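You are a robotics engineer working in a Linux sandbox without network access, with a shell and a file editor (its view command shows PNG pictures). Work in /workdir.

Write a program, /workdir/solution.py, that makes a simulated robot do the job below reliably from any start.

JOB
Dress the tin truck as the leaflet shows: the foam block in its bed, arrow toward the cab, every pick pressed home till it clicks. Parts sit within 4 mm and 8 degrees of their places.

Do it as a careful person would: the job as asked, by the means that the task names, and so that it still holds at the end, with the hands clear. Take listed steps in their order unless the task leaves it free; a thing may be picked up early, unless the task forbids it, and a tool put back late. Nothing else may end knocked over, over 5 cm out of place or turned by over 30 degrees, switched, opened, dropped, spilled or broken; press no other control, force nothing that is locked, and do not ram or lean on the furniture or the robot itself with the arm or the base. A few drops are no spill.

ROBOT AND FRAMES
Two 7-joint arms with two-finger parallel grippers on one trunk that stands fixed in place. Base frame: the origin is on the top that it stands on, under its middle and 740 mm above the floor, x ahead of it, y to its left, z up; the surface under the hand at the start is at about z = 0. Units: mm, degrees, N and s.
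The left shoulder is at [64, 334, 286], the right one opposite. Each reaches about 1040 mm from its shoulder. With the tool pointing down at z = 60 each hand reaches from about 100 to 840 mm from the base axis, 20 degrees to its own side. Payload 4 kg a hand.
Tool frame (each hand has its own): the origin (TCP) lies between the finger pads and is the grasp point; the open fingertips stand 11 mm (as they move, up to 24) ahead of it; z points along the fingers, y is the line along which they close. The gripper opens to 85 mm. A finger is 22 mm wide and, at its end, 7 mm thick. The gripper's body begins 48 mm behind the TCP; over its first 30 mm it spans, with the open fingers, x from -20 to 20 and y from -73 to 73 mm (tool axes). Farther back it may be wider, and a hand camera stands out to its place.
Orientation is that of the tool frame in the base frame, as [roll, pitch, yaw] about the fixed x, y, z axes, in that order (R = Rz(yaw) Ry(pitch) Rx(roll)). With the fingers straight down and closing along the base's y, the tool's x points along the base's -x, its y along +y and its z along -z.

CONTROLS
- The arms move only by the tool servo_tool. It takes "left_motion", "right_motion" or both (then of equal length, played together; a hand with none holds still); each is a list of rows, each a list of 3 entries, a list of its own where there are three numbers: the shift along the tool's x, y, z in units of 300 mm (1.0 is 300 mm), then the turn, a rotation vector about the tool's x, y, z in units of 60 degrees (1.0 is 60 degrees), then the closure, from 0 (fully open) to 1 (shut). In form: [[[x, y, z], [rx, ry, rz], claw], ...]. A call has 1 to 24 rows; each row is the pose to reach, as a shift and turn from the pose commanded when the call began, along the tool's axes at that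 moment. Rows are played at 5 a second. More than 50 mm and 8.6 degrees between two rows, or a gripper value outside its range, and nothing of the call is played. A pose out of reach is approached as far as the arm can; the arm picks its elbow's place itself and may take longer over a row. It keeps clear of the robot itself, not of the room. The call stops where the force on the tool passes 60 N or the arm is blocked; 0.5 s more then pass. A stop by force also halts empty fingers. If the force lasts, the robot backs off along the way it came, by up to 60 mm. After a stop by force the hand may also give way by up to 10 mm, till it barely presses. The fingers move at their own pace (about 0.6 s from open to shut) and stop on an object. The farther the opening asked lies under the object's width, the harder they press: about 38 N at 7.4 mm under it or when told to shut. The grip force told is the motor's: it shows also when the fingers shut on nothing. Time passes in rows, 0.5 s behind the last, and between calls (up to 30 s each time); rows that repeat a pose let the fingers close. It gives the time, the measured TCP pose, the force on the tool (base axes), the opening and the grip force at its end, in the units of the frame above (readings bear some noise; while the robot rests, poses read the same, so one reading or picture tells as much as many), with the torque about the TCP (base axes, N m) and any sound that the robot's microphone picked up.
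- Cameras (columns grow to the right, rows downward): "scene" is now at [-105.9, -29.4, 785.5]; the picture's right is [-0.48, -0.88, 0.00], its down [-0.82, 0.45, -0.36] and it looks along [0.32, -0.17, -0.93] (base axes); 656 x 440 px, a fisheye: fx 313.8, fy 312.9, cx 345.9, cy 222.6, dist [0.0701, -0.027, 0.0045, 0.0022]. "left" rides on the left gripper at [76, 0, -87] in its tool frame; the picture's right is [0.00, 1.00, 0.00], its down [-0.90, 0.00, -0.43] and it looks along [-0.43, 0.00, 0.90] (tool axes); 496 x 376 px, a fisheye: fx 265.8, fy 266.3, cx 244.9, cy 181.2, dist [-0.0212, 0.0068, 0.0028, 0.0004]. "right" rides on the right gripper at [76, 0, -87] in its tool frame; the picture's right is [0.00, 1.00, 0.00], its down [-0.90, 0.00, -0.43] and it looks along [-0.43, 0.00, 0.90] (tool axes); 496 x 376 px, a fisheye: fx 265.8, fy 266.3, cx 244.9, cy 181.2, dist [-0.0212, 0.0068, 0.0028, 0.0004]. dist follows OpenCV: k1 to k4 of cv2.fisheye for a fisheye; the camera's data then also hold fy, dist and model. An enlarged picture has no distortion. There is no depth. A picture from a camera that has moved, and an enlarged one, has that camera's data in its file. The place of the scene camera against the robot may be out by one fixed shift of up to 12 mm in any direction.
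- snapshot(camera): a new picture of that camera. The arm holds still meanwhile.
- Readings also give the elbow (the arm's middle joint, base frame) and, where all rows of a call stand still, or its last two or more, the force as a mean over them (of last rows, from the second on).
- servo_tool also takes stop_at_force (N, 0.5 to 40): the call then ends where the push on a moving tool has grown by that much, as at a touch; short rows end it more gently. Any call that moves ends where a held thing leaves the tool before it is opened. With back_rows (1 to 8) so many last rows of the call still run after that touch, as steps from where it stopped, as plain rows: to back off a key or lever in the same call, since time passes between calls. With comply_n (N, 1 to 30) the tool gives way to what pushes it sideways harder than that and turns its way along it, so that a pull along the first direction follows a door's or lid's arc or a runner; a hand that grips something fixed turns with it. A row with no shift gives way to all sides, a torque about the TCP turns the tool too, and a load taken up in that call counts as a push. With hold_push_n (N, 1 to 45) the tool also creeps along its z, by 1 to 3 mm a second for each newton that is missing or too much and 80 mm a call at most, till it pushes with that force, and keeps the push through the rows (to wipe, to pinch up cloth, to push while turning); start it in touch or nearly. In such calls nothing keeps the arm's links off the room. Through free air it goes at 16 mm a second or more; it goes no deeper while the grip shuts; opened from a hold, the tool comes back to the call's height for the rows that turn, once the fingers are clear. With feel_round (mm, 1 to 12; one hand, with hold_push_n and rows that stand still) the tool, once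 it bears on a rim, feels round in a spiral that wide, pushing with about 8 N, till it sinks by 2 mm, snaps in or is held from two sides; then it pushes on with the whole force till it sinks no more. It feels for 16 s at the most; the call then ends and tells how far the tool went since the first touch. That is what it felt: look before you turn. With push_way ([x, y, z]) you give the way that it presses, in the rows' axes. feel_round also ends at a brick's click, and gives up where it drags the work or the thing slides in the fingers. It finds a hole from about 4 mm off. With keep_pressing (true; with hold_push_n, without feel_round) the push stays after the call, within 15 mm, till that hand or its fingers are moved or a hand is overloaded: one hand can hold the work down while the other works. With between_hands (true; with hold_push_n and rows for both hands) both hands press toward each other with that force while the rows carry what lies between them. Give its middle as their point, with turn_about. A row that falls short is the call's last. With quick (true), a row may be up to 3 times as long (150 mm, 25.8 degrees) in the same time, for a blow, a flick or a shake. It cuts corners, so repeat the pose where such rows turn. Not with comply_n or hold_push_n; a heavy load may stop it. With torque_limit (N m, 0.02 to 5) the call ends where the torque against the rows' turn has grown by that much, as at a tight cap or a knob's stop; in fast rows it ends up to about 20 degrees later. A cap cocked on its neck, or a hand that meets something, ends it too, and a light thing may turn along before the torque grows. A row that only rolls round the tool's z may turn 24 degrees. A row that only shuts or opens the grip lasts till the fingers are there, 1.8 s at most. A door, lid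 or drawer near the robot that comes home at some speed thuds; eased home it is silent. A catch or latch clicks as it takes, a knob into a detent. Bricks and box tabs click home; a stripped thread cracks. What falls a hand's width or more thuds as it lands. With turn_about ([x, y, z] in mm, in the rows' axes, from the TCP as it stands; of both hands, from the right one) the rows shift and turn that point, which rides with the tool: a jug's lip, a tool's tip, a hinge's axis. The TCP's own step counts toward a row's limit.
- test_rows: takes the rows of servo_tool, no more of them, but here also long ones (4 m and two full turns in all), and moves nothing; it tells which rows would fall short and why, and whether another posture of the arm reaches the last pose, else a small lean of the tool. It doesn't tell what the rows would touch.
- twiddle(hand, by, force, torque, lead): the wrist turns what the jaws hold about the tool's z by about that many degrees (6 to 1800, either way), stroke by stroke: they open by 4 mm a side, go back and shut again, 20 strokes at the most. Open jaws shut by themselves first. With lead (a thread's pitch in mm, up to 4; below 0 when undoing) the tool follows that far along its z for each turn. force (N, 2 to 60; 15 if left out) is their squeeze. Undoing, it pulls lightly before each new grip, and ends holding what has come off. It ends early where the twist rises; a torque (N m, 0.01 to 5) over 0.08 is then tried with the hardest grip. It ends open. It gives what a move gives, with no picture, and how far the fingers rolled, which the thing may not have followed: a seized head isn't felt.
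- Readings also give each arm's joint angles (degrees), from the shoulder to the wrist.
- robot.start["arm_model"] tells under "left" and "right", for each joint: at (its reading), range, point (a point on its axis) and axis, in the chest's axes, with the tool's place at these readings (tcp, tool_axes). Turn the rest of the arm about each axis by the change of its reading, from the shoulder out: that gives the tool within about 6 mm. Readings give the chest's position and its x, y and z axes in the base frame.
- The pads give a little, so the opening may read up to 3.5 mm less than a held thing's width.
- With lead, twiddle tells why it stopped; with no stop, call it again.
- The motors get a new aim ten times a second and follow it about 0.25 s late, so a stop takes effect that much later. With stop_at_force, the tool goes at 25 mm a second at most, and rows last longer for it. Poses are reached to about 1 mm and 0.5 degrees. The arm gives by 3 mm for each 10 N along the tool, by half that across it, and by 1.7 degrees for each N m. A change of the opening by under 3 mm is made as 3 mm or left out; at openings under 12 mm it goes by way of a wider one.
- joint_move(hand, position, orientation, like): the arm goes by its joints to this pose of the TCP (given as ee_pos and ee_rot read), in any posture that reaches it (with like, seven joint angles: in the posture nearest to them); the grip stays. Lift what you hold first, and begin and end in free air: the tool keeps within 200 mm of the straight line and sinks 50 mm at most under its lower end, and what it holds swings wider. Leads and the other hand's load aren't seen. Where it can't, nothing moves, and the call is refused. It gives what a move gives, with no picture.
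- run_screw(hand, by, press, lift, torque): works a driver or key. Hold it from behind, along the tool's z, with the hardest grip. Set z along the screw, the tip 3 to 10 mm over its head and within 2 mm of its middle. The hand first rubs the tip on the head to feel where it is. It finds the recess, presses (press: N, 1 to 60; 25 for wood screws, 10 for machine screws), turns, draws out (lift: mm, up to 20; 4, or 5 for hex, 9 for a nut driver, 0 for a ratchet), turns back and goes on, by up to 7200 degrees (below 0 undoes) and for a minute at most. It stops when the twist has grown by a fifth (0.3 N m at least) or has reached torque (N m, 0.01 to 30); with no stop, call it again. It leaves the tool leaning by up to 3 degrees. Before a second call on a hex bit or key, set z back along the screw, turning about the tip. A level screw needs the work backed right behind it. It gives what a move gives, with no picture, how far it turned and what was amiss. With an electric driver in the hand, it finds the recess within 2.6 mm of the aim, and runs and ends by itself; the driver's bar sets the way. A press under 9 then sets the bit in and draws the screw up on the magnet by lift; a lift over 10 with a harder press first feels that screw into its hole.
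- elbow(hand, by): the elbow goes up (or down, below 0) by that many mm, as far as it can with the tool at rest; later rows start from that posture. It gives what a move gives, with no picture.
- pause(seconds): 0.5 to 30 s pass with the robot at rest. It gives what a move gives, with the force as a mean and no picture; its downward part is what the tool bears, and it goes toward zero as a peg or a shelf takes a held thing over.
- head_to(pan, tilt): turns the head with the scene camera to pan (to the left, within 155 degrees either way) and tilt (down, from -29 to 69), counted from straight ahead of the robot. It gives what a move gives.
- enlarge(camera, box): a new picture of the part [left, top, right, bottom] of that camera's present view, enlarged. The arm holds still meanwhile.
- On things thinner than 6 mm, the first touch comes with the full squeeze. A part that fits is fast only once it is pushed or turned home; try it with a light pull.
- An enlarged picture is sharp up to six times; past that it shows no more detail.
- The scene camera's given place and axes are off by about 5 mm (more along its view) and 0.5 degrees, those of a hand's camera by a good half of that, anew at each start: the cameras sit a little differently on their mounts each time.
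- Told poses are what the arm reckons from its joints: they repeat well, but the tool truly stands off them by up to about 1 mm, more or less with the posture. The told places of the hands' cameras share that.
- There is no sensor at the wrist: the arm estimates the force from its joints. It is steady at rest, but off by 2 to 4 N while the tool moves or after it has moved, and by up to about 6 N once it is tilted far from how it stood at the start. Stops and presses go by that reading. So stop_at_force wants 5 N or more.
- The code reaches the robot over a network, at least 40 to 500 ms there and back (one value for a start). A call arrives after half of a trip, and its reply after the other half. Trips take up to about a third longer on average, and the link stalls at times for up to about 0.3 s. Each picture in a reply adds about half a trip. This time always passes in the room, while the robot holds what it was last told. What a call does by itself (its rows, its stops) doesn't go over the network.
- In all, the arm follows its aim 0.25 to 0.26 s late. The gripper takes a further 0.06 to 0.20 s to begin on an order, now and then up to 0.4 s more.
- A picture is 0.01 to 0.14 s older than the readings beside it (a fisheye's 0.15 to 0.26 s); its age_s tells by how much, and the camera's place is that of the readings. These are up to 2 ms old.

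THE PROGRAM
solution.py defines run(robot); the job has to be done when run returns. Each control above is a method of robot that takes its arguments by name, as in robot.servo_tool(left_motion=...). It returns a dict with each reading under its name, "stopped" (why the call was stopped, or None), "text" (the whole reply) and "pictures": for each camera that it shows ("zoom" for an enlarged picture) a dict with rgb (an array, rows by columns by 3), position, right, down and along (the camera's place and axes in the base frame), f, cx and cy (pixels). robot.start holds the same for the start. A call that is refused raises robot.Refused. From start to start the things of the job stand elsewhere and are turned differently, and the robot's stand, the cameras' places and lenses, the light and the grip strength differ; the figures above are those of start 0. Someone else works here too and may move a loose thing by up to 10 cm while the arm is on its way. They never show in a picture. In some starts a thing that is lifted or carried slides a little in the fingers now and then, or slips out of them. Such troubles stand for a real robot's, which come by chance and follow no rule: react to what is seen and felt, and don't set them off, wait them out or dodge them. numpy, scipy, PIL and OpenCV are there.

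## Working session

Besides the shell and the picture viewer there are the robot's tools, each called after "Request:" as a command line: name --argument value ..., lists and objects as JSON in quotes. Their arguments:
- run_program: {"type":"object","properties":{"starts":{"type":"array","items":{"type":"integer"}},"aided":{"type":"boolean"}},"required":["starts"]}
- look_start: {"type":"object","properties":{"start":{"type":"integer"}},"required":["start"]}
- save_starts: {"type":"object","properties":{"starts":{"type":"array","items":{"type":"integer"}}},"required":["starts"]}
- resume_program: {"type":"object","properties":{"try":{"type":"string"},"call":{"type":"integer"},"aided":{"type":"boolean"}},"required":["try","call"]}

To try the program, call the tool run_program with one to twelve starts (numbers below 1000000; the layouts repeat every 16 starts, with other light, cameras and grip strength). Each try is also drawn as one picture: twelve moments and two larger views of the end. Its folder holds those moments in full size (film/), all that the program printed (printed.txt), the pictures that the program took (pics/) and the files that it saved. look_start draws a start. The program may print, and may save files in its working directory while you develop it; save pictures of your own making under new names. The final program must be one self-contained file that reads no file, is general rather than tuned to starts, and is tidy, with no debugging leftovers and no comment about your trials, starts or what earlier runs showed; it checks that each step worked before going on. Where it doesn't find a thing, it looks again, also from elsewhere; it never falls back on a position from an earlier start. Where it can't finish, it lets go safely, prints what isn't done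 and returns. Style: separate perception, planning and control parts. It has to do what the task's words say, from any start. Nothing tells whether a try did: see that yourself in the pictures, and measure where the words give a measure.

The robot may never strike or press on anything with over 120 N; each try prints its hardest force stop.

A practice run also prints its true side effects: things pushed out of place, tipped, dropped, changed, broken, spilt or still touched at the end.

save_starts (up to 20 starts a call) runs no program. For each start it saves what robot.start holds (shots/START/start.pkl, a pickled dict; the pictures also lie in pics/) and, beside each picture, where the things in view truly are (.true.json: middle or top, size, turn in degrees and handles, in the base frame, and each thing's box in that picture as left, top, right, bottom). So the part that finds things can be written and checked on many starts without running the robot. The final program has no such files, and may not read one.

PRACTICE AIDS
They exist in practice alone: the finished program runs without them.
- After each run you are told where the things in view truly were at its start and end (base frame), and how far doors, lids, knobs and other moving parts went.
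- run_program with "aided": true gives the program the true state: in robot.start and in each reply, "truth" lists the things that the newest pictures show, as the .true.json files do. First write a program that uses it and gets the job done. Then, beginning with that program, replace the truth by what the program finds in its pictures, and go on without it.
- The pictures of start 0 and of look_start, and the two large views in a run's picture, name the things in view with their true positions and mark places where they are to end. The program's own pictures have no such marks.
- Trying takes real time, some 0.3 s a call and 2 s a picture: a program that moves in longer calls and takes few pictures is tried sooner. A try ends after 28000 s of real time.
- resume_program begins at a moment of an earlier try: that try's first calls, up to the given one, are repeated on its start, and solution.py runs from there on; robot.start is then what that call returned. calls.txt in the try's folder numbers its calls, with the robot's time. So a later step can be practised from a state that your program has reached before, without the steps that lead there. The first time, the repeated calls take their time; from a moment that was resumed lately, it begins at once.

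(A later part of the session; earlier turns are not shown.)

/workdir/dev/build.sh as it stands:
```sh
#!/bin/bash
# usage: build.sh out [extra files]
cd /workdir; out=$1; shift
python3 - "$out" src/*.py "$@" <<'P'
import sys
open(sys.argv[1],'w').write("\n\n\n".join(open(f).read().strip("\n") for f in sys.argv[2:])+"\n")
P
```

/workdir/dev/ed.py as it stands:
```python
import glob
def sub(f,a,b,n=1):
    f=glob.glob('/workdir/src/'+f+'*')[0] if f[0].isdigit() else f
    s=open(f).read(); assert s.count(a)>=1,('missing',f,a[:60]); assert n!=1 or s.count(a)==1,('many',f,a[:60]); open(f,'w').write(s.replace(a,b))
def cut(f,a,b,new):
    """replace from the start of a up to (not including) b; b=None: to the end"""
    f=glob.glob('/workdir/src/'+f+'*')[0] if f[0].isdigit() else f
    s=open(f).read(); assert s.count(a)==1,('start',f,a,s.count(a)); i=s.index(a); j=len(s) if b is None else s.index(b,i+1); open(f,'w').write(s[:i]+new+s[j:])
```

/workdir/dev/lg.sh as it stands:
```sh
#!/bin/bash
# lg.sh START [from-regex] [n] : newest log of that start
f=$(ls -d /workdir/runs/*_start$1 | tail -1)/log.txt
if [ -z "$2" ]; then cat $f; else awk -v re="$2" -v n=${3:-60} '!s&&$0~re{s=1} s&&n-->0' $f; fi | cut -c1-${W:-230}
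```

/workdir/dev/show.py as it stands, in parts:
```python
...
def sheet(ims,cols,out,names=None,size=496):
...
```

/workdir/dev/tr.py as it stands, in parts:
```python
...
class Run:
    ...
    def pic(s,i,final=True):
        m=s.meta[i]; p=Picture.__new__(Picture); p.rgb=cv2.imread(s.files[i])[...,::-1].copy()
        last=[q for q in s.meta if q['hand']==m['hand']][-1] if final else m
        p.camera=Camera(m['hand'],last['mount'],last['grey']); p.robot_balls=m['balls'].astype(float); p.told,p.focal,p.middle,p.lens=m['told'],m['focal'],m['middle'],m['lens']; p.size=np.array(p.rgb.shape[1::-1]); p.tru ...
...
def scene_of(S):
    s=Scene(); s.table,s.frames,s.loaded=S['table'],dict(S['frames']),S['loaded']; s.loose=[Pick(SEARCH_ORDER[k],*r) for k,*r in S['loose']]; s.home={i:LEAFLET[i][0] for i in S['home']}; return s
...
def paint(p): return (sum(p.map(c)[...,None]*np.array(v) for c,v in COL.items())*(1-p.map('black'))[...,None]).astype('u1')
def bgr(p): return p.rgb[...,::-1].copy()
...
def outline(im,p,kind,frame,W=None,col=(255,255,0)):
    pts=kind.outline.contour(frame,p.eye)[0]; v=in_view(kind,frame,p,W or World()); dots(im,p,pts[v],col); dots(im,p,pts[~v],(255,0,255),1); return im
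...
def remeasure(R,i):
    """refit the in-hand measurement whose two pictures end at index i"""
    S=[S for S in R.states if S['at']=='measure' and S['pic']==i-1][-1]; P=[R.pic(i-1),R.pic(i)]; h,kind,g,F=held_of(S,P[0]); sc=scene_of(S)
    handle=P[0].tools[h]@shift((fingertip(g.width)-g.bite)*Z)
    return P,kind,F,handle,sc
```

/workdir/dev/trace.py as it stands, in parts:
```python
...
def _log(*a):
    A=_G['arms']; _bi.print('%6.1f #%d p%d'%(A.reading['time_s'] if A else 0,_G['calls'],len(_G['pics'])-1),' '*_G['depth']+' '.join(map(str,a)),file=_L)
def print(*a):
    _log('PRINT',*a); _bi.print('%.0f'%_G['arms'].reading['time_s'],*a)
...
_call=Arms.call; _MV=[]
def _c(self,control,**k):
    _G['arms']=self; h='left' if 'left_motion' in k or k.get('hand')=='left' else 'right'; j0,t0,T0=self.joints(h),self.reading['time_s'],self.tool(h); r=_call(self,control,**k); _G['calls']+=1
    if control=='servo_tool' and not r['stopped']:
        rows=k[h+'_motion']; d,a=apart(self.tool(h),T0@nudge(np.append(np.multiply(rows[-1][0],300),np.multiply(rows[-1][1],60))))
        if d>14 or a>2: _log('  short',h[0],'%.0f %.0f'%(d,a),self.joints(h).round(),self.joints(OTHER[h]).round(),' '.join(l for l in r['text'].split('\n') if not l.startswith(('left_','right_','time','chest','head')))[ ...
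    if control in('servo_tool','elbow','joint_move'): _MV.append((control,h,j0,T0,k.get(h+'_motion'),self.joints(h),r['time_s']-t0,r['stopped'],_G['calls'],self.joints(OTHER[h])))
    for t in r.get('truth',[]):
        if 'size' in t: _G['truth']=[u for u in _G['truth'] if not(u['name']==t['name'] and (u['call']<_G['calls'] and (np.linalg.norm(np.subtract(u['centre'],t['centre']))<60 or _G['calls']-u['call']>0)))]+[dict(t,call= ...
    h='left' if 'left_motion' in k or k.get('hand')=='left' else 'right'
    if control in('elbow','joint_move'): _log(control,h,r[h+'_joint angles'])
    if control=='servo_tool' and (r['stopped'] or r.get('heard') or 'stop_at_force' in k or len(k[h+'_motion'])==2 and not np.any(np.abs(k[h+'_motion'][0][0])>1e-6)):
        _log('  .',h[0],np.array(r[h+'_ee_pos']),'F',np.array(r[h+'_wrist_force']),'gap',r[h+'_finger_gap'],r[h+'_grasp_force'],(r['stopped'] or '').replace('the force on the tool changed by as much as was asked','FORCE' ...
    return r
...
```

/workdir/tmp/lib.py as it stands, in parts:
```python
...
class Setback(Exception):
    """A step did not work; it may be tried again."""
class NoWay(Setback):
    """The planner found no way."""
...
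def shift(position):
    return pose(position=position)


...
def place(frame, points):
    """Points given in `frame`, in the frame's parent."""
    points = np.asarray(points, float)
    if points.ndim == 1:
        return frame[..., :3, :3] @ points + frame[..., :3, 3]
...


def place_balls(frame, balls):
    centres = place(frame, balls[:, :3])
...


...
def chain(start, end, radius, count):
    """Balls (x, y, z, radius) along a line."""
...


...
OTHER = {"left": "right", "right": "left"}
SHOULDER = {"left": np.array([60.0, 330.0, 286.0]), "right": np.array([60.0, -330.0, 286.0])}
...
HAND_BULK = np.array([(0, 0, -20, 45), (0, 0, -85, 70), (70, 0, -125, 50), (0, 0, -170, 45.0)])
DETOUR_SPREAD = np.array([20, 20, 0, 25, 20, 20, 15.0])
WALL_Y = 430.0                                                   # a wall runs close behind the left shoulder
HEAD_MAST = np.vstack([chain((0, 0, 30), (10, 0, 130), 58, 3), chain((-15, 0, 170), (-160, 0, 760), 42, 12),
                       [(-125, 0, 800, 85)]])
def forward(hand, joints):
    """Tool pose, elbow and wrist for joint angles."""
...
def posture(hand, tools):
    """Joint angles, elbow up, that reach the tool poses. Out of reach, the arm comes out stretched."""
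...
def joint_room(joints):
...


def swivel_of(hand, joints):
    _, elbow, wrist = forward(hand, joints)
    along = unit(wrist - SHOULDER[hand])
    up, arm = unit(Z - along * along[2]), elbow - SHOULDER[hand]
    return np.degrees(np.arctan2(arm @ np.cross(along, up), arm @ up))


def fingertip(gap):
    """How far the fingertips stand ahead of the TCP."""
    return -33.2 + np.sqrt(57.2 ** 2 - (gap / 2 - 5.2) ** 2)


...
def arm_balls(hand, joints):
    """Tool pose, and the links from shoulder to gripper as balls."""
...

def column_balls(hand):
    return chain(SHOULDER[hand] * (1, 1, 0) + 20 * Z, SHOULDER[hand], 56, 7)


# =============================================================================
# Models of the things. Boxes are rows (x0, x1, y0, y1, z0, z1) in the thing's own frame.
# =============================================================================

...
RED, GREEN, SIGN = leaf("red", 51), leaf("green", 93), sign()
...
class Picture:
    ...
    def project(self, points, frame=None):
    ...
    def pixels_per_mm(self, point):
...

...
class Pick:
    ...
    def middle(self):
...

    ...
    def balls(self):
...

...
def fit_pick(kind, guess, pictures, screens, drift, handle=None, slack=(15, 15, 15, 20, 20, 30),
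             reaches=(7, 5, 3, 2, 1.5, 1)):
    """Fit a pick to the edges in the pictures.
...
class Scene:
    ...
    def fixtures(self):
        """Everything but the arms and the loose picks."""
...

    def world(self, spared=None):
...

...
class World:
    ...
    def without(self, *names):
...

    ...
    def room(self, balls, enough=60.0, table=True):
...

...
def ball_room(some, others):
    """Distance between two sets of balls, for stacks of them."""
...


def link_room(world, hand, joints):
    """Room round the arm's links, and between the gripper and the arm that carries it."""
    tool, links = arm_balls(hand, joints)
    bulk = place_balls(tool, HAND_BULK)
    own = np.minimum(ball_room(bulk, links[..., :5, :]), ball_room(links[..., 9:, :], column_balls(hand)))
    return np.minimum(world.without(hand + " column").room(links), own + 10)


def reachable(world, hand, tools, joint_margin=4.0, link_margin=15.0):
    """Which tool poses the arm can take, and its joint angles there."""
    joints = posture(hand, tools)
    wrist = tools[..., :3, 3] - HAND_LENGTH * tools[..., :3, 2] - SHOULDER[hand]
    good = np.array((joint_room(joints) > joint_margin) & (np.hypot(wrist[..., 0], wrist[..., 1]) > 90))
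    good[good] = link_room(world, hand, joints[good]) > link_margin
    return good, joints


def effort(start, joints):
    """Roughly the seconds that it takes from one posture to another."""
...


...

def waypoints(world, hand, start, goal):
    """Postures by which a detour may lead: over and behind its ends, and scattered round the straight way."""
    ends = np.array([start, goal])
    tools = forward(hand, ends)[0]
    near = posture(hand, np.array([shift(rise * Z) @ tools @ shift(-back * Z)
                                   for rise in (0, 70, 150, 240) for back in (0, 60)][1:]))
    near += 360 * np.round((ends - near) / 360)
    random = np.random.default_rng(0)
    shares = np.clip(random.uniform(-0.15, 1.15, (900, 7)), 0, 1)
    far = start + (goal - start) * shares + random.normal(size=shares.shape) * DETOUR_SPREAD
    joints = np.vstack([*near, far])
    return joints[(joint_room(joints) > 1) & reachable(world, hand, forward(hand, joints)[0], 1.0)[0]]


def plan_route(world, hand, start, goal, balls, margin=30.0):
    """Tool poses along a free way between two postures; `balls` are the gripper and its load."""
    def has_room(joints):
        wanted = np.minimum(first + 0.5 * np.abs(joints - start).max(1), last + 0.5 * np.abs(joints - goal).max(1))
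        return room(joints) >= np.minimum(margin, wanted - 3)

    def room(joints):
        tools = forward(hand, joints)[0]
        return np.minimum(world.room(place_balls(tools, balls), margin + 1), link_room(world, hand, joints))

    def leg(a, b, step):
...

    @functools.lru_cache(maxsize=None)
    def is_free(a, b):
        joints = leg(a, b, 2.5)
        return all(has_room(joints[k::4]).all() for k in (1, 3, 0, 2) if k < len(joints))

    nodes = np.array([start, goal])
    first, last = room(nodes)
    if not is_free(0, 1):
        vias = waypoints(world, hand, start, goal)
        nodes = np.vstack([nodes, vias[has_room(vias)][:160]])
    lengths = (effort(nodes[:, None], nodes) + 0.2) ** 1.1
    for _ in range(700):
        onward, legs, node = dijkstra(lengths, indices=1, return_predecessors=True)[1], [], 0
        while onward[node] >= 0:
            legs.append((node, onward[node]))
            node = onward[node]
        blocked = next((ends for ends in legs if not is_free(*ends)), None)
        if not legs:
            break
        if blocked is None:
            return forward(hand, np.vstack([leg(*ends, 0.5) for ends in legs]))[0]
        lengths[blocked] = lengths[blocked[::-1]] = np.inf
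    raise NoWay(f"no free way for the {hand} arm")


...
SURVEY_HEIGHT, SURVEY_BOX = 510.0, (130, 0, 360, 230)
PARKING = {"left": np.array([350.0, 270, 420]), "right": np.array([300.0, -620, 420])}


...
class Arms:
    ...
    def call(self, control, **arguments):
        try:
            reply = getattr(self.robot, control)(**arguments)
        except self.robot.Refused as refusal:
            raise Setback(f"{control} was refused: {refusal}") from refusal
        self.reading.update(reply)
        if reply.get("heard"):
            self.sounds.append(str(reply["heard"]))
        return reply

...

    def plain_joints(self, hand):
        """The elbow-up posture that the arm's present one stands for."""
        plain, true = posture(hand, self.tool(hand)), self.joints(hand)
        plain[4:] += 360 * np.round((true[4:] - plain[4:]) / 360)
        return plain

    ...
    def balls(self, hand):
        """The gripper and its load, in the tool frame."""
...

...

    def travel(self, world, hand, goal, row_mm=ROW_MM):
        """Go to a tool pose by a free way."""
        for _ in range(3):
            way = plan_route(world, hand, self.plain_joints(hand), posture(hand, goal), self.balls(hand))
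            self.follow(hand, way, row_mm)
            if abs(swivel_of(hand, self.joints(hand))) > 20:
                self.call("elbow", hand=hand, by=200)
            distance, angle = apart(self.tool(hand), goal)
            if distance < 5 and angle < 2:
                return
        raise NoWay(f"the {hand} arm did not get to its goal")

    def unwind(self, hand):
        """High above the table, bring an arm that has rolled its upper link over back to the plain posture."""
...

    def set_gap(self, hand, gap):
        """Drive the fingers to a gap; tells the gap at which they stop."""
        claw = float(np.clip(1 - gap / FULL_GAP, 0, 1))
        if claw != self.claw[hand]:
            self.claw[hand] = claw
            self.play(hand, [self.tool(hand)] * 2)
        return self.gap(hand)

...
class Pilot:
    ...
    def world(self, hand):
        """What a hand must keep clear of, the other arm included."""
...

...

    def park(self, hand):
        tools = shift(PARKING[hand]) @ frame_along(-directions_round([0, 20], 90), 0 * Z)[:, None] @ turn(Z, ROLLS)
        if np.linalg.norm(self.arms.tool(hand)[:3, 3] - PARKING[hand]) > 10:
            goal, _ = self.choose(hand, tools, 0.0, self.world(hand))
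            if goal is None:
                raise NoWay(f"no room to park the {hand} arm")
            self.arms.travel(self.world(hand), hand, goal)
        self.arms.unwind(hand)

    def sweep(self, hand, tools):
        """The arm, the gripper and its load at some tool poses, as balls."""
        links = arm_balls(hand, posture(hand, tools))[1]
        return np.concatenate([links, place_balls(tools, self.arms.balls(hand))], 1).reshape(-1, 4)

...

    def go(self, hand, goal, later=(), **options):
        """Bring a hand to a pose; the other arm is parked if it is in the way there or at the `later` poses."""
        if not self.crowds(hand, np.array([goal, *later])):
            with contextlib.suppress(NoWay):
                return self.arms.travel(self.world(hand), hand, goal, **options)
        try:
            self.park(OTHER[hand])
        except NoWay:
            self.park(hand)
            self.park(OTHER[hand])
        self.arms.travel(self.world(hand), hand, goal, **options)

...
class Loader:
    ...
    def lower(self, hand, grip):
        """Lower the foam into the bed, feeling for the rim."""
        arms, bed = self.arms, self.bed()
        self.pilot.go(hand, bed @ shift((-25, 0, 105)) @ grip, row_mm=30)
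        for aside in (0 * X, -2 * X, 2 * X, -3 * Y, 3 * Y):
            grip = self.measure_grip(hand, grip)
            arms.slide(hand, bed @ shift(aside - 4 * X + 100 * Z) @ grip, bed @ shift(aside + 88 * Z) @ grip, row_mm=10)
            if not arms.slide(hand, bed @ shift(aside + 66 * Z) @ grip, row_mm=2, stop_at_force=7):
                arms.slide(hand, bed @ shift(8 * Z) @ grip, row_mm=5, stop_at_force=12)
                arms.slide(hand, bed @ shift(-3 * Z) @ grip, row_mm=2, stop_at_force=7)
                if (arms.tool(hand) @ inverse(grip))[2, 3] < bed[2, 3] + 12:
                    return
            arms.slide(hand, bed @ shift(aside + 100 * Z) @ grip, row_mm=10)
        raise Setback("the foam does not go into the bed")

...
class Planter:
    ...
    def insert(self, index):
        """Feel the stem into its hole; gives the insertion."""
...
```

```bash
cd /workdir; cat > tmp/e.py <<'E'
import sys; sys.path.insert(0,'dev')
from ed import *
cut('20','def swivel_of','def fingertip','')
sub('20','DETOUR_SPREAD = np.array([20, 20, 0, 25, 20, 20, 15.0])','DETOUR_SPREAD = np.array([20, 20, 10, 25, 20, 20, 15.0])\nPARKING = {"left": np.array([8, 10, 0, 75, 0, 90, 0.0]), "right": np.array([-55, 25, 0, 60, 0, 95, 0.0])}')
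sub('20','''WALL_Y = 430.0                                                   # a wall runs close behind the left shoulder''','''WALL_Y = 430.0                                                   # a wall runs close behind the left shoulder
ELBOW_BULK = 75.0''')
sub('20','''def column_balls(hand):
    return chain(SHOULDER[hand] * (1, 1, 0) + 20 * Z, SHOULDER[hand], 56, 7)''','''def column_balls(hand):
    return chain(SHOULDER[hand] * (1, 1, 0) + 20 * Z, SHOULDER[hand], 56, 7)


@functools.lru_cache(maxsize=None)
def parked_upper_arm(hand):
    return chain(SHOULDER[hand], forward(hand, PARKING[hand])[1], 60, 8)''')
cut('50','def link_room','def reachable','''def link_room(world, hand, joints):
    """Room round the arm's links, and between the gripper and the arms."""
    tool, links = arm_balls(hand, joints)
    bulk = place_balls(tool, HAND_BULK)
    return np.min([world.without(hand + " column").room(links), WALL_Y - ELBOW_BULK - links[..., 5, 1],
                   ball_room(bulk, links[..., :5, :]) + 10, ball_room(links[..., 9:, :], column_balls(hand)) + 10,
                   ball_room(np.concatenate([links, bulk], -2), parked_upper_arm(OTHER[hand])) - 10], 0)


''')
cut('50','def waypoints','def plan_route','''def waypoints(hand, start, goal):
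    """Postures by which a detour may lead: over and behind its ends, and scattered round the straight way."""
    ends = np.array([start, goal])
    tools = forward(hand, ends)[0]
    near = posture(hand, np.array([shift(rise * Z) @ tools @ shift(-back * Z)
                                   for rise in (0, 70, 150, 240) for back in (0, 60)][1:]))
    random = np.random.default_rng(0)
    shares = np.clip(random.uniform(-0.15, 1.15, (900, 7)), 0, 1)
    far = start + (goal - start) * shares + random.normal(size=shares.shape) * DETOUR_SPREAD
    joints = np.vstack([*near, far])
    return joints[joint_room(joints) > 3]


''')
sub('50','"""Tool poses along a free way between two postures;','"""The corners of a free way between two postures;')
sub('50','''    if not is_free(0, 1):
        vias = waypoints(world, hand, start, goal)''','''    if last < 0:
        raise NoWay(f"no room for the {hand} arm at its goal")
    if not is_free(0, 1):
        vias = waypoints(hand, start, goal)''')
sub('50','lengths = (effort(nodes[:, None], nodes) + 0.2) ** 1.1','lengths = effort(nodes[:, None], nodes) + 0.5')
sub('50','''return forward(hand, np.vstack([leg(*ends, 0.5) for ends in legs]))[0]''','''return nodes[[end for _, end in legs]]''')
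sub('52','''PARKING = {"left": np.array([350.0, 270, 420]), "right": np.array([300.0, -620, 420])}\n''','')
cut('60','    def plain_joints','    def gap','')
cut('60','    def travel','    def set_gap','''    def swing(self, hand, joints, tool=None, splits=3):
        """Move the joints evenly to a posture; in shorter legs if the robot refuses the whole."""
        goal = forward(hand, joints)[0] if tool is None else tool
        angles = Rotation.from_matrix(goal[:3, :3]).as_euler("xyz", degrees=True)
        try:
            reply = self.call("joint_move", hand=hand, position=goal[:3, 3].tolist(), orientation=angles.tolist(),
                              like=joints.tolist())
        except NoWay:
            if not splits:
                raise
            self.swing(hand, (self.joints(hand) + joints) / 2, None, splits - 1)
            return self.swing(hand, joints, tool, splits - 1)
        if reply["stopped"] or np.abs(self.joints(hand) - joints).max() > 25:
            raise NoWay(f"the {hand} arm did not get to its goal")

    def travel(self, world, hand, goal):
        """Go to a tool pose by a free way."""
        *corners, last = plan_route(world, hand, self.joints(hand), posture(hand, goal), self.balls(hand))
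        for corner in corners:
            self.swing(hand, corner)
        self.swing(hand, last, goal)

''')
sub('60','raise Setback(f"{control} was refused: {refusal}") from refusal','raise NoWay(f"{control} was refused: {refusal}") from refusal')
cut('62','    def park','    def sweep','''    def park(self, hand):
        joints = self.arms.joints(hand)
        if np.abs(joints - PARKING[hand])[:6].max() > 3:
            parked = np.append(PARKING[hand][:6], np.clip(joints[6], -160, 160))
            self.arms.travel(self.world(hand), hand, forward(hand, parked)[0])

''')
sub('62','def go(self, hand, goal, later=(), **options):','def go(self, hand, goal, later=()):')
sub('62',', hand, goal, **options)',', hand, goal)',0)
sub('62','plain_joints','joints',0); sub('72','plain_joints','joints',0); sub('74','plain_joints','joints',0)
sub('70','''                    self.arms.unwind(hand)\n''','')
sub('72',' @ grip, row_mm=30)',' @ grip)',0)
sub('dev/trace.py','''    if control in('elbow','joint_move'): _log(control,h,r[h+'_joint angles'])''','''    if control=='joint_move' and (r['stopped'] or r.get('heard') or np.abs(self.joints(h)-k['like']).max()>6): _log(control,h,self.joints(h).round(),np.round(k['like']),r['stopped'],r.get('heard'))''')
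sub('dev/trace.py','''self.tool(h); r=_call(self,control,**k); _G['calls']+=1''','''self.tool(h)
    try: r=_call(self,control,**k)
    except Setback as e: _log('  refused',h[0],j0.round(),np.round(k.get('like',0)),self.joints(OTHER[h]).round(),str(e)[22:200]); raise
    _G['calls']+=1''')
E
python3 tmp/e.py; grep -n "plain_joints\|unwind\|swivel" src/*; dev/lg.sh 36 2>/dev/null | head -0; grep -n "plant 7" runs/016_start36/log.txt | head -3; awk '/plant 7/{s=1} s&&n++<50' runs/016_start36/log.txt | cut -c1-220
```

```text
408: 861.3 #452 p104 plant 7
431: 903.6 #475 p109 plant 7
443: 914.9 #485 p111 plant 7
 861.3 #452 p104 plant 7
 861.3 #452 p104  take <red leaf [ 418. -658.   -1.] ax[ 48 -88  -3] s0.70 sp3.6 err[ 1.6 -1.6 -6.6] dt-0(t92) dyaw2> 7
 861.3 #452 p104   examine <red leaf [ 418. -658.   -1.] ax[ 48 -88  -3] s0.70 sp3.6 err[ 1.6 -1.6 -6.6] dt-0(t92) dyaw2>
 868.0 #456 p106   = examine (<red leaf [ 418. -655.    7.] ax[ 48 -87  -4] s0.74 sp1.1 err[2.4 0.9 1.3] dt0(t92) dyaw1>,()) 
 868.0 #456 p106   = best (7.09,<right <stem z33 lean-90 bite6.7 op22> c0.0 dep[0. 0. 0.]>,(<head z94 lean30 bite9.0 op24>)) 
 873.2 #458 p106   elbow right [-47.8, 39.6, -8.6, 96.1, 6.7, 46.9, -24.7]
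 873.2 #458 p106   aim_again right <red leaf [ 418. -655.    7.] ax[ 48 -87  -4] s0.74 sp1.1 err[2.4 0.9 1.3] dt0(t92) dyaw1> <stem z33 lean-90 bite6.7 op22> ()
 873.2 #459 p107   = aim_again [[ 413.6 -645.5   24.9] z[  -2    3 -100] x[ 48 -87  -4]] 
 877.4 #461 p107     . r [ 413.7 -646.2   24.8] F [-1.  -0.4  1.3] gap 21.5 0.0  
 878.8 #462 p107     . r [ 413.7 -646.3   25.1] F [-0.9 -0.4  1.6] gap 4.8 21.0  
 882.6 #463 p107     . r [ 413.1 -645.8   95.8] F [-0.1 -0.5 -1.4] gap 4.8 21.5  
 882.6 #463 p107  = best (7.24,<right <stem z34 lean-90 bite6.7 op22> c0.0 depNone>,(<head z94 lean30 bite9.0 op24>)) 
 882.6 #463 p107  hand_over <head z94 lean30 bite9.0 op24>
 883.7 #464 p107     . l [350.8 270.  417.7] F [-0.6 -0.5 -0.3] gap 24.8 0.0  
 893.9 #467 p107   elbow right [13.7, 39.5, -15.7, 86.4, -51.7, 80.4, 134.4]
 895.7 #468 p107   measure
 895.7 #470 p109   = measure <red leaf [343. 100. 295.] ax[-43  22  87] s0.44 sp1.3 err[-1.8 -0.7 -0.6] dt0(t29) dyaw7> 
 900.0 #472 p109     . l [320.3 120.  351. ] F [-1.3  1.  -0.6] gap 24.8 0.0  
 901.2 #473 p109     . l [319.8 120.3 351.1] F [-3.   2.4 -0.1] gap 7.8 24.7  
 902.6 #474 p109     . l [319.7 120.3 351.1] F [-1.5  1.1  0. ] gap 23.7 0.1  
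 903.6 #475 p109  !! hand_over the second hand missed the pick
 903.6 #475 p109 !! plant the second hand missed the pick
 903.6 #475 p109 PRINT setback: the second hand missed the pick
 903.6 #475 p109 plant 7
 903.6 #475 p109  = best (7.14,<right <stem z33 lean-90 bite6.7 op22> c0.0 depNone>,(<head z94 lean30 bite9.0 op24>)) 
 903.6 #475 p109  hand_over <head z94 lean30 bite9.0 op24>
 903.6 #475 p109   park left
 908.2 #478 p109   measure
 908.2 #480 p111   = measure <red leaf [345. 102. 298.] ax[-46  25  85] s0.46 sp1.3 err[-1.7 -1.4 -0.3] dt0(t31) dyaw4> 
 911.5 #482 p111     . l [321.1 122.7 351.3] F [-0.5  1.6 -0.2] gap 23.7 0.2  
 912.7 #483 p111     . l [321.3 122.9 350.8] F [-1.9  2.1 -0.2] gap 8.1 24.0  
 913.9 #484 p111     . l [322.2 122.6 351.9] F [-1.5  0.6 -0.6] gap 23.7 0.0  
 914.9 #485 p111  !! hand_over the second hand missed the pick
 914.9 #485 p111 !! plant the second hand missed the pick
 914.9 #485 p111 PRINT setback: the second hand missed the pick
 914.9 #485 p111 plant 7
 914.9 #485 p111  = best (6.99,<right <stem z33 lean-92 bite6.7 op22> c0.0 depNone>,(<head z94 lean30 bite9.0 op24>)) 
 914.9 #485 p111  hand_over <head z94 lean30 bite9.0 op24>
 914.9 #485 p111   park left
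 919.5 #488 p111   measure
 919.5 #490 p113   = measure <red leaf [345. 103. 299.] ax[-44  27  86] s0.42 sp1.3 err[-1.7 -0.5  0.6] dt-0(t31) dyaw4> 
 922.9 #492 p113     . l [322.9 124.9 353.8] F [-1.1  1.3  0.1] gap 23.7 0.1  
 924.2 #493 p113     . l [322.6 124.9 353.2] F [-2.   2.1 -0.4] gap 8.1 25.1  
 925.7 #494 p113     . l [322.9 124.9 353.7] F [-0.5  0.7 -0.5] gap 23.7 0.1  
 926.8 #495 p113  !! hand_over the second hand missed the pick
 926.8 #495 p113 !! plant the second hand missed the pick
 926.8 #495 p113 PRINT setback: the second hand missed the pick
 926.8 #495 p113 plant 7
 926.8 #495 p113  = best (6.85,<right <stem z32 lean-95 bite6.7 op22> c0.0 depNone>,(<head z94 lean30 bite9.0 op24>)) 
 926.8 #495 p113  hand_over <head z94 lean30 bite9.0 op24>
```

```bash
cd /workdir; export OMP_NUM_THREADS=1 OPENBLAS_NUM_THREADS=1; cat dev/show.py | head -30; cat > tmp/v.py <<'E'
import sys; sys.path.insert(0,'dev')
from tr import *
R=Run(36,'016'); ims=[]
P,kind,F,handle,sc=remeasure(R,109)
fit=fit_pick(kind,F,P,sc.fixtures(),(0.2,1.0),handle,(8,2,8,15,20,15))
S=[S for S in R.states if S['at']=='aim_again' and S['pic']==107][-1]; s2=scene_of(S); pk=[p for p in s2.loose if p.kind is RED and abs(p.middle[0]-418)<9][0]
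for i in (105,106,107):
    p=R.pic(i); ims.append(outline(bgr(p),p,kind,pk.frame))
for p in P: ims.append(outline(bgr(p),p,kind,fit.frame,sc.fixtures()))
ims.append(paint(P[1]))
sheet(ims,'tmp/a.png',3)
print([t for t in P[0].truth if 'leaf' in t['name'] or 'sign' in t['name']])
E
python3 tmp/v.py
```

```text
import pickle,sys,cv2,numpy as np
def sheet(ims,cols,out,names=None,size=496):
    T=[]
    for i,im in enumerate(ims):
        s=size/max(im.shape[:2]); im=cv2.resize(im,None,fx=s,fy=s,interpolation=cv2.INTER_AREA if s<1 else cv2.INTER_CUBIC)
        t=np.zeros((size,size,3),np.uint8); t[:im.shape[0],:im.shape[1]]=im[:size,:size]
        if names: cv2.putText(t,str(names[i]),(4,16),0,0.55,(0,255,255),1,cv2.LINE_AA)
        T.append(t)
    while len(T)%cols: T.append(np.zeros_like(T[0]))
    cv2.imwrite(out,np.vstack([np.hstack(T[i:i+cols]) for i in range(0,len(T),cols)]))
if __name__=='__main__':
    P=pickle.load(open(sys.argv[1],'rb'))
    sheet([p['rgb'][...,::-1].copy() for p in P.values()],4,'tmp/o.png',list(P))Traceback (most recent call last):
  File "/workdir/tmp/v.py", line 11, in <module>
    sheet(ims,'tmp/a.png',3)
    ~~~~~^^^^^^^^^^^^^^^^^^^
  File "/workdir/dev/show.py", line 9, in sheet
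    while len(T)%cols: T.append(np.zeros_like(T[0]))
          ~~~~~~^~~~~
TypeError: unsupported operand type(s) for %: 'int' and 'str'
```

```bash
cd /workdir; export OMP_NUM_THREADS=1 OPENBLAS_NUM_THREADS=1; sed -i "s#sheet(ims,'tmp/a.png',3)#sheet(ims,3,'tmp/a.png')#" tmp/v.py; python3 tmp/v.py | cut -c1-900
```

```text
[{'name': 'truck leaflet', 'centre': [-10.0, -649.0, 133.0], 'size': [420.0, 193.0, 265.0], 'yaw': 90.0, 'tilt': 0, 'foot_top_z': [0.0, 265.0], 'call': 434}, {'name': 'short red leaf pick', 'centre': [345.0, 101.0, 296.0], 'size': [43.0, 14.0, 144.0], 'yaw': -136.0, 'tilt': 29, 'foot_top_z': [226.0, 366.0], 'call': 469}, {'name': 'short red leaf pick', 'centre': [471.0, 179.0, 6.0], 'size': [43.0, 14.0, 144.0], 'yaw': -83.0, 'tilt': 92, 'foot_top_z': [-4.0, 15.0], 'call': 469}, {'name': 'tall green leaf pick', 'centre': [206.0, -686.0, 6.0], 'size': [43.0, 14.0, 186.0], 'yaw': -96.0, 'tilt': 91, 'foot_top_z': [-3.0, 15.0], 'call': 469}, {'name': 'tall green leaf pick', 'centre': [431.0, -329.0, 6.0], 'size': [43.0, 14.0, 186.0], 'yaw': 88.0, 'tilt': 91, 'foot_top_z': [-3.0, 15.0], 'call': 469}, {'name': 'black sign pick', 'centre': [247.0, -550.0, 69.0], 'size': [66.0, 9.0, 118.0], 'yaw'
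```

View /workdir/tmp/a.png

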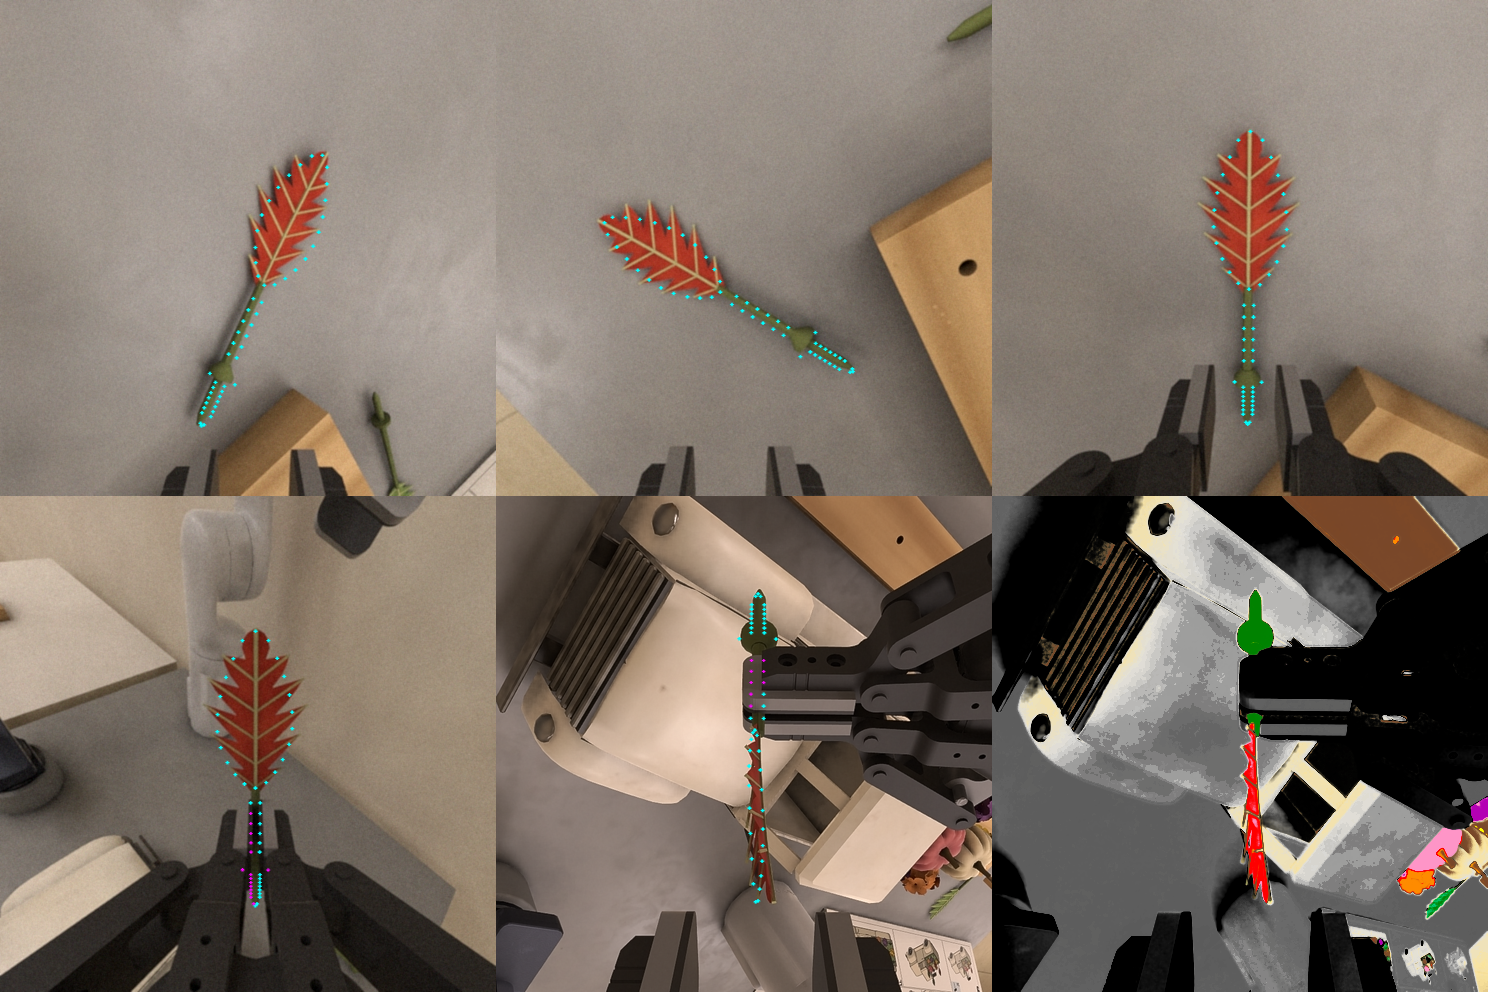

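```bash
cd /workdir; awk '/plant 0/{s=1} /plant 7/{s=0} s' runs/016_start36/log.txt | grep -v "elbow\|park\|aim_again\|= best\|examine <\|take <\|measure$" | grep -v "gap [0-9.]* [0-9.]*  $" | sed 's/truth.*//' | cut -c1-175 | head -120
```

```text
 145.6 #78 p35 plant 0
 160.8 #86 p38   = examine (<orange blossom [ 563. -126.   23.] ax[76 65  1] s0.75 sp1.1 err[ 3.5  3.3 -0.3] dt-0(t90)>,()) 
 174.3 #93 p39  hand_over <head z20 lean38 bite9.0 op59>
 181.9 #95 p39     . l [388.4 236.3 130.1] F [ 1.  -0.6  0. ] gap 4.8 22.2 stopped in row 16 (left hand): the arm was blocked (upper arm on something outside); the commanded p
 186.8 #97 p39     . l [250.9 181.5 148.4] F [ 1.4 -1.2 -1.1] gap 4.8 21.8 stopped in row 10 (left hand): the arm was blocked (upper arm on something outside); the commanded p
 188.8 #98 p39     . l [229.1 170.3 158.2] F [ 1.  -1.2 -0.4] gap 4.8 21.4 stopped in row 3 (left hand): the arm was blocked (upper arm on something outside); the commanded po
 190.8 #99 p39     . l [208.5 159.5 169.4] F [ 1.6 -1.2  0.3] gap 4.8 21.2 stopped in row 3 (left hand): the arm was blocked (upper arm on something outside); the commanded po
 192.7 #100 p39     . l [191.1 150.2 179.4] F [ 1.7 -0.9 -0.1] gap 4.8 21.8 stopped in row 3 (left hand): the arm was blocked (upper arm on something outside); the commanded p
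 194.8 #101 p39     . l [176.2 141.9 188.4] F [ 1.  -1.2 -1.7] gap 4.8 22.4 stopped in row 3 (left hand): the arm was blocked (upper arm on something outside); the commanded p
 194.8 #101 p39  !! hand_over the left arm did not get to its goal
 194.8 #101 p39 !! plant the left arm did not get to its goal
 194.8 #101 p39 PRINT setback: the left arm did not get to its goal
 194.8 #101 p39 plant 0
 194.8 #101 p39  hand_over <head z20 lean38 bite9.0 op59>
 196.7 #102 p39     . l [170.3 139.  193.5] F [-0.1 -1.3 -1.8] gap 4.8 22.1 stopped in row 2 (left hand): the arm was blocked (upper arm on something outside); the commanded p
 197.7 #103 p39     . l [166.5 136.5 196.8] F [ 0.4 -0.5 -1.3] gap 4.8 21.5 stopped in row 2 (left hand): the arm was blocked (upper arm on something outside); the commanded p
 198.6 #104 p39     . l [164.1 134.9 197.5] F [ 1.7 -0.7 -1.4] gap 4.8 21.8 stopped in row 2 (left hand): the arm was blocked (upper arm on something outside); the commanded p
 199.6 #105 p39     . l [162.4 133.4 198.6] F [ 1.2 -0.3 -1.6] gap 4.8 21.5 stopped in row 2 (left hand): the arm was blocked (upper arm on something outside); the commanded p
 200.5 #106 p39     . l [160.3 132.8 199.7] F [ 1.4 -1.4 -0.7] gap 4.8 22.2 stopped in row 2 (left hand): the arm was blocked (upper arm on something outside); the commanded p
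 201.5 #107 p39     . l [158.8 132.1 200.2] F [ 1.4 -0.4 -0.8] gap 4.8 21.4 stopped in row 1 (left hand): the arm was blocked (upper arm on something outside); the commanded p
 201.5 #107 p39  !! hand_over the left arm did not get to its goal
 201.5 #107 p39 !! plant the left arm did not get to its goal
 201.5 #107 p39 PRINT setback: the left arm did not get to its goal
 201.5 #107 p39 plant 0
 201.5 #107 p39  hand_over <head z20 lean38 bite9.0 op59>
 203.3 #108 p39     . l [157.5 131.3 201.3] F [ 0.9 -1.1 -0.7] gap 4.8 21.8 stopped in row 1 (left hand): the arm was blocked (upper arm on something outside); the commanded p
 204.2 #109 p39     . l [156.2 130.6 202.5] F [ 1.4 -1.3 -1.9] gap 4.8 21.7 stopped in row 1 (left hand): the arm was blocked (upper arm on something outside); the commanded p
 213.5 #115 p41   = measure <orange blossom [163. 115. 222.] ax[ 63 -35  69] s0.54 sp2.3 err[ 0.3 -3.4  2.6] dt2(t44)> 
 222.4 #120 p41  show 0
 238.1 #125 p42   follow_foam True [0.8 1.1 0. ] 0.8 [ 295.  -272.5   46.8]
 238.1 #125 p42   
 238.1 #127 p44   = measure <orange blossom [ 292. -242.  213.] ax[19 12 97] s0.73 sp2.9 err[-1.7  2.7  4.6] dt-2(t15)> 
 238.1 #127 p44  insert 0
 248.7 #132 p44  = insert <ins yaw121 short7 c0.1> 
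 251.6 #134 p44  press orange blossom 0 7
 257.1 #137 p44   push_home right [[ 339.9 -240.9  197.4] z[   0    0 -100] x[96 27  0]]
 260.5 #139 p44      . r [ 340.5 -241.   197. ] F [-0.5 -0.1 17.6] gap 0.0 14.6  snap
 260.5 #139 p44   = push_home True 
 261.5 #140 p44  = press True 
 261.5 #140 p44 plant 1
 271.9 #147 p47   = examine (<orange blossom [542. -24.  25.] ax[-10  99   3] s0.68 sp1.2 err[-0.8  2.7  1.7] dt-1(t90)>,()) 
 279.9 #150 p47     . l [505.  236.3 174.6] F [-0.3  0.9 -0.1] gap 59.2 0.1 stopped in row 5 (left hand): the arm was blocked; the commanded pose is now the measured one 
 281.7 #151 p47     . l [504.  224.  173.9] F [-0.5 -0.2 -0.9] gap 59.2 0.0 stopped in row 2 (left hand): the arm was blocked; the commanded pose is now the measured one 
 283.8 #152 p47     . l [495.3 176.1 142.2] F [-0.4  1.  -0.3] gap 59.2 0.1 stopped in row 4 (left hand): the arm was blocked (upper arm on something outside); the commanded p
 290.5 #154 p47     . l [494.7 128.4 117.7] F [ 0.  -0.1  0.6] gap 59.2 0.0 stopped in row 4 (left hand): the arm was blocked (upper arm on something outside); the commanded p
 292.6 #155 p47     . l [502.1  90.  100.1] F [-0.3  0.4 -0.6] gap 59.2 0.1 stopped in row 4 (left hand): the arm was blocked (upper arm on something outside); the commanded p
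 294.7 #156 p47     . l [516.3  61.9  82.1] F [-0.7  1.7 -1.3] gap 59.2 0.1 stopped in row 4 (left hand): the arm was blocked (upper arm on something outside); the commanded p
 294.7 #156 p47  !! take the left arm did not get to its goal
 294.7 #156 p47 !! plant the left arm did not get to its goal
 294.7 #156 p47 PRINT setback: the left arm did not get to its goal
 294.7 #156 p47 plant 1
 301.4 #160 p49   = examine (<orange blossom [542. -28.  23.] ax[-10 100   0] s0.69 sp1.8 err[-0.5 -1.2 -0.5] dt0(t90)>,()) 
 315.8 #167 p50  hand_over <head z20 lean28 bite9.0 op59>
 329.2 #173 p52   = measure <orange blossom [ 328. -125.  327.] ax[ 45 -66  60] s0.60 sp4.1 err[ 3.  -0.4  5.8] dt9(t44)> 
 337.4 #178 p52  show 1
 343.9 #181 p53   follow_foam True [ 1.3 -0.3  0. ] -0.3 [ 296.4 -272.8   46.8]
 343.9 #181 p53   
 343.9 #183 p55   = measure <orange blossom [ 207. -269.  237.] ax[-15 -16  98] s0.63 sp1.4 err[-0.3  0.1  4.7] dt2(t11)> 
 343.9 #183 p55  insert 1
 354.2 #188 p55  = insert <ins yaw135 short7 c0.1> 
 357.0 #190 p55  press orange blossom 1 7
 361.6 #193 p55   push_home right [[ 251.6 -294.   197.6] z[   0    0 -100] x[100   1   0]]
 365.2 #195 p55      . r [ 251.5 -293.4  197. ] F [-1.7  0.  21.1] gap 0.0 15.2  snap
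 365.2 #195 p55   = push_home True 
 366.2 #196 p55  = press True 
 366.2 #196 p55 plant 2
 375.2 #201 p57   = examine (<purple blossom [ 152. -556.   23.] ax[46 89 -1] s0.72 sp2.3 err[ 2.4  4.9 -0.4] dt0(t90)>,()) 
 399.1 #210 p58  show 2
 410.5 #214 p59   follow_foam True [-0.4 -0.7 -0.6] -1.1 [ 296.  -273.5   46.2]
 410.5 #214 p59   
 410.5 #216 p61   = measure <purple blossom [ 319. -315.  205.] ax[  2   1 100] s0.63 sp2.9 err[ 0.2  0.4 -1.6] dt1(t0)> 
 410.5 #216 p61  insert 2
 422.2 #222 p61  = insert <ins yaw-38 short14 c1.6> 
 425.0 #224 p61  press purple blossom 2 14
 435.2 #227 p61   push_home right [[ 340.8 -294.8  197. ] z[   0    0 -100] x[  -1 -100    0]]
 439.4 #229 p61      . r [ 341.  -294.   197.1] F [-3.1 -0.4 20.8] gap 0.0 14.7  snap
 439.4 #229 p61   = push_home True 
 440.4 #230 p61  = press True 
 440.4 #230 p61 plant 3
 452.8 #237 p64   = examine (<purple blossom [317. 152.  24.] ax[-19 -98  -1] s0.74 sp1.1 err[-0.4 -0.6  1.2] dt1(t90)>,()) 
 473.9 #246 p65  hand_over <head z20 lean28 bite9.0 op59>
 482.9 #251 p67   = measure <purple blossom [ 338. -126.  325.] ax[-77 -25  59] s0.63 sp2.3 err[-0.8  7.1  5.6] dt12(t42)> 
 491.3 #256 p67  show 3
 498.2 #259 p68   follow_foam True [1.3 2.  0. ] 1.3 [ 297.3 -271.5   46.3]
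 498.2 #259 p68   
 498.2 #261 p70   = measure <purple blossom [ 205. -224.  237.] ax[10 43 90] s0.74 sp1.4 err[0.4 2.6 1.7] dt0(t26)> 
 498.2 #261 p70  insert 3
 498.2 #261 p70  !! insert the grip does not suit the hole
 498.2 #261 p70 !! plant the grip does not suit the hole
 498.2 #261 p70 PRINT setback: the grip does not suit the hole
 498.2 #261 p70 plant 3
 498.2 #261 p70  hand_over <stem z-16 lean-90 bite10.0 op22>
 512.8 #268 p72   = measure <purple blossom [ 341. -134.  324.] ax[-80  29  53] s0.71 sp1.3 err[-2.2  3.5  3. ] dt-0(t58)> 
 520.1 #273 p72  hand_over <head z20 lean28 bite9.0 op59>
 528.9 #276 p72    joint_move right [-23.1, -2.3, 13.9, 91.4, 17.0, 78.9, -54.6]
 541.4 #281 p74   = measure <purple blossom [ 321. -121.  325.] ax[ 67 -66  34] s0.63 sp1.9 err[ 3.5 -0.6  2.7] dt2(t68)> 
 549.8 #286 p74  show 3
 558.6 #289 p75   follow_foam True [ 0.  -0.1  0. ] -0.0 [ 297.3 -271.6   46.3]
 558.6 #289 p75   
 558.6 #291 p77   = measure <purple blossom [ 211. -218.  233.] ax[ -6  -1 100] s0.65 sp1.2 err[ 0.6  1.5 -0.4] dt1(t3)> 
 558.6 #291 p77  insert 3
 568.9 #296 p77  = insert <ins yaw143 short11 c2.5> 
 571.8 #298 p77  press purple blossom 3 11
 581.0 #302 p77   push_home right [[ 252.  -240.8  197. ] z[   0    0 -100] x[100   1   0]]
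 585.0 #304 p77      . r [ 253.1 -240.3  197.2] F [-2.6  0.  23.5] gap 0.0 14.9  snap
 585.0 #304 p77   = push_home True 
 586.0 #305 p77  = press True 
 586.0 #305 p77 plant 4
 601.2 #313 p80   = examine (<yellow blossom [ 554. -253.   23.] ax[-74 -67   1] s0.75 sp0.9 err[-1.3  1.3  0.4] dt-1(t90)>,()) 
 620.7 #321 p81  hand_over <head z20 lean28 bite9.0 op59>
 630.4 #326 p83   = measure <yellow blossom [ 340. -129.  322.] ax[-75 -15  64] s0.56 sp2.2 err[-2.6 -2.5  1. ] dt-3(t53)> 
 639.6 #331 p83  show 4
 649.0 #335 p84   follow_foam True [-1.1 -2.  -0.1] -0.7 [ 296.2 -273.6   46.2]
 649.0 #335 p84   
 649.0 #337 p86   = measure <yellow blossom [ 322. -381.  213.] ax[ -3  -8 100] s0.70 sp1.6 err[ 0.3 -0.2  4.7] dt2(t3)> 
 649.0 #337 p86  insert 4
 661.6 #343 p86  = insert <ins yaw-143 short7 c0.2> 
 664.4 #345 p86  press yellow blossom 4 7
 676.1 #349 p86   push_home right [[ 296.  -340.4  197. ] z[   0    0 -100] x[-26 -97   0]]
 679.7 #351 p86      . r [ 296.7 -340.3  196.9] F [-3.   0.4 21.4] gap 0.0 15.3  snap
```

```bash
cd /workdir; export OMP_NUM_THREADS=1 OPENBLAS_NUM_THREADS=1; awk '/plant 5/{s=1} /plant 7/{s=0} s' runs/016_start36/log.txt | grep "measure <\|insert\|FORCE\|= examine" | cut -c1-175; cat > tmp/v.py <<'E'
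import sys; sys.path.insert(0,'dev')
from tr import *
R=Run(36,'016'); ims=[]
def crop(im,p,F,kind,m=12):
    u=p.project(place(F,[kind.tip,kind.top*Z])); c=u.mean(0); h=max(np.abs(u-c).max(),22*p.pixels_per_mm(F[:3,3]))+m*p.pixels_per_mm(F[:3,3])
    M=np.array([[248/h,0,248-c[0]*248/h],[0,248/h,248-c[1]*248/h]]); return cv2.warpAffine(im,M,(496,496),flags=cv2.INTER_CUBIC)
for i in (44,55,86):
    P,kind,F,handle,sc=remeasure(R,i)
    fit=fit_pick(kind,F,P,sc.fixtures(),(0.2,1.0),handle,(8,2,8,15,20,15))
    for p in P: ims.append(crop(outline(bgr(p),p,kind,fit.frame,sc.fixtures()),p,fit.frame,kind))
sheet(ims,3,'tmp/a.png')
E
python3 tmp/v.py
```

```text
 695.4 #359 p89   = examine (<cream pumpkin [ 557. -396.   27.] ax[-53  84 -13] s0.68 sp0.9 err[ 1.8  0.8 -0.1] dt2(t96)>,()) 
 717.5 #371 p92   = measure <cream pumpkin [ 336. -133.  324.] ax[-41  39  82] s0.46 sp3.5 err[1.4 3.4 4.7] dt7(t28)> 
 734.5 #382 p95   = measure <cream pumpkin [ 251. -305.  234.] ax[-15 -31  94] s0.52 sp1.9 err[1.5 1.4 3.8] dt9(t11)> 
 734.5 #382 p95  insert 5
 762.2 #400 p95  !! insert the cream pumpkin missed its hole
 765.5 #405 p98   = measure <cream pumpkin [ 270. -310.  256.] ax[16  7 98] s0.57 sp1.6 err[ 0.7  1.  -1.4] dt0(t10)> 
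 765.5 #405 p98  insert 5
 775.7 #410 p98  = insert <ins yaw157 short3 c0.1> 
 804.9 #425 p100   = examine (<pink pumpkin [ 252. -722.   27.] ax[99  6  9] s0.78 sp1.1 err[ 0.8 -0.7  0.3] dt1(t84)>,()) 
 835.2 #439 p104   = measure <pink pumpkin [ 273. -200.  262.] ax[ -3  -2 100] s0.75 sp1.1 err[1.1 0.9 0.2] dt1(t1)> 
 835.2 #439 p104  insert 6
 845.8 #444 p104  = insert <ins yaw180 short7 c0.9> 
```

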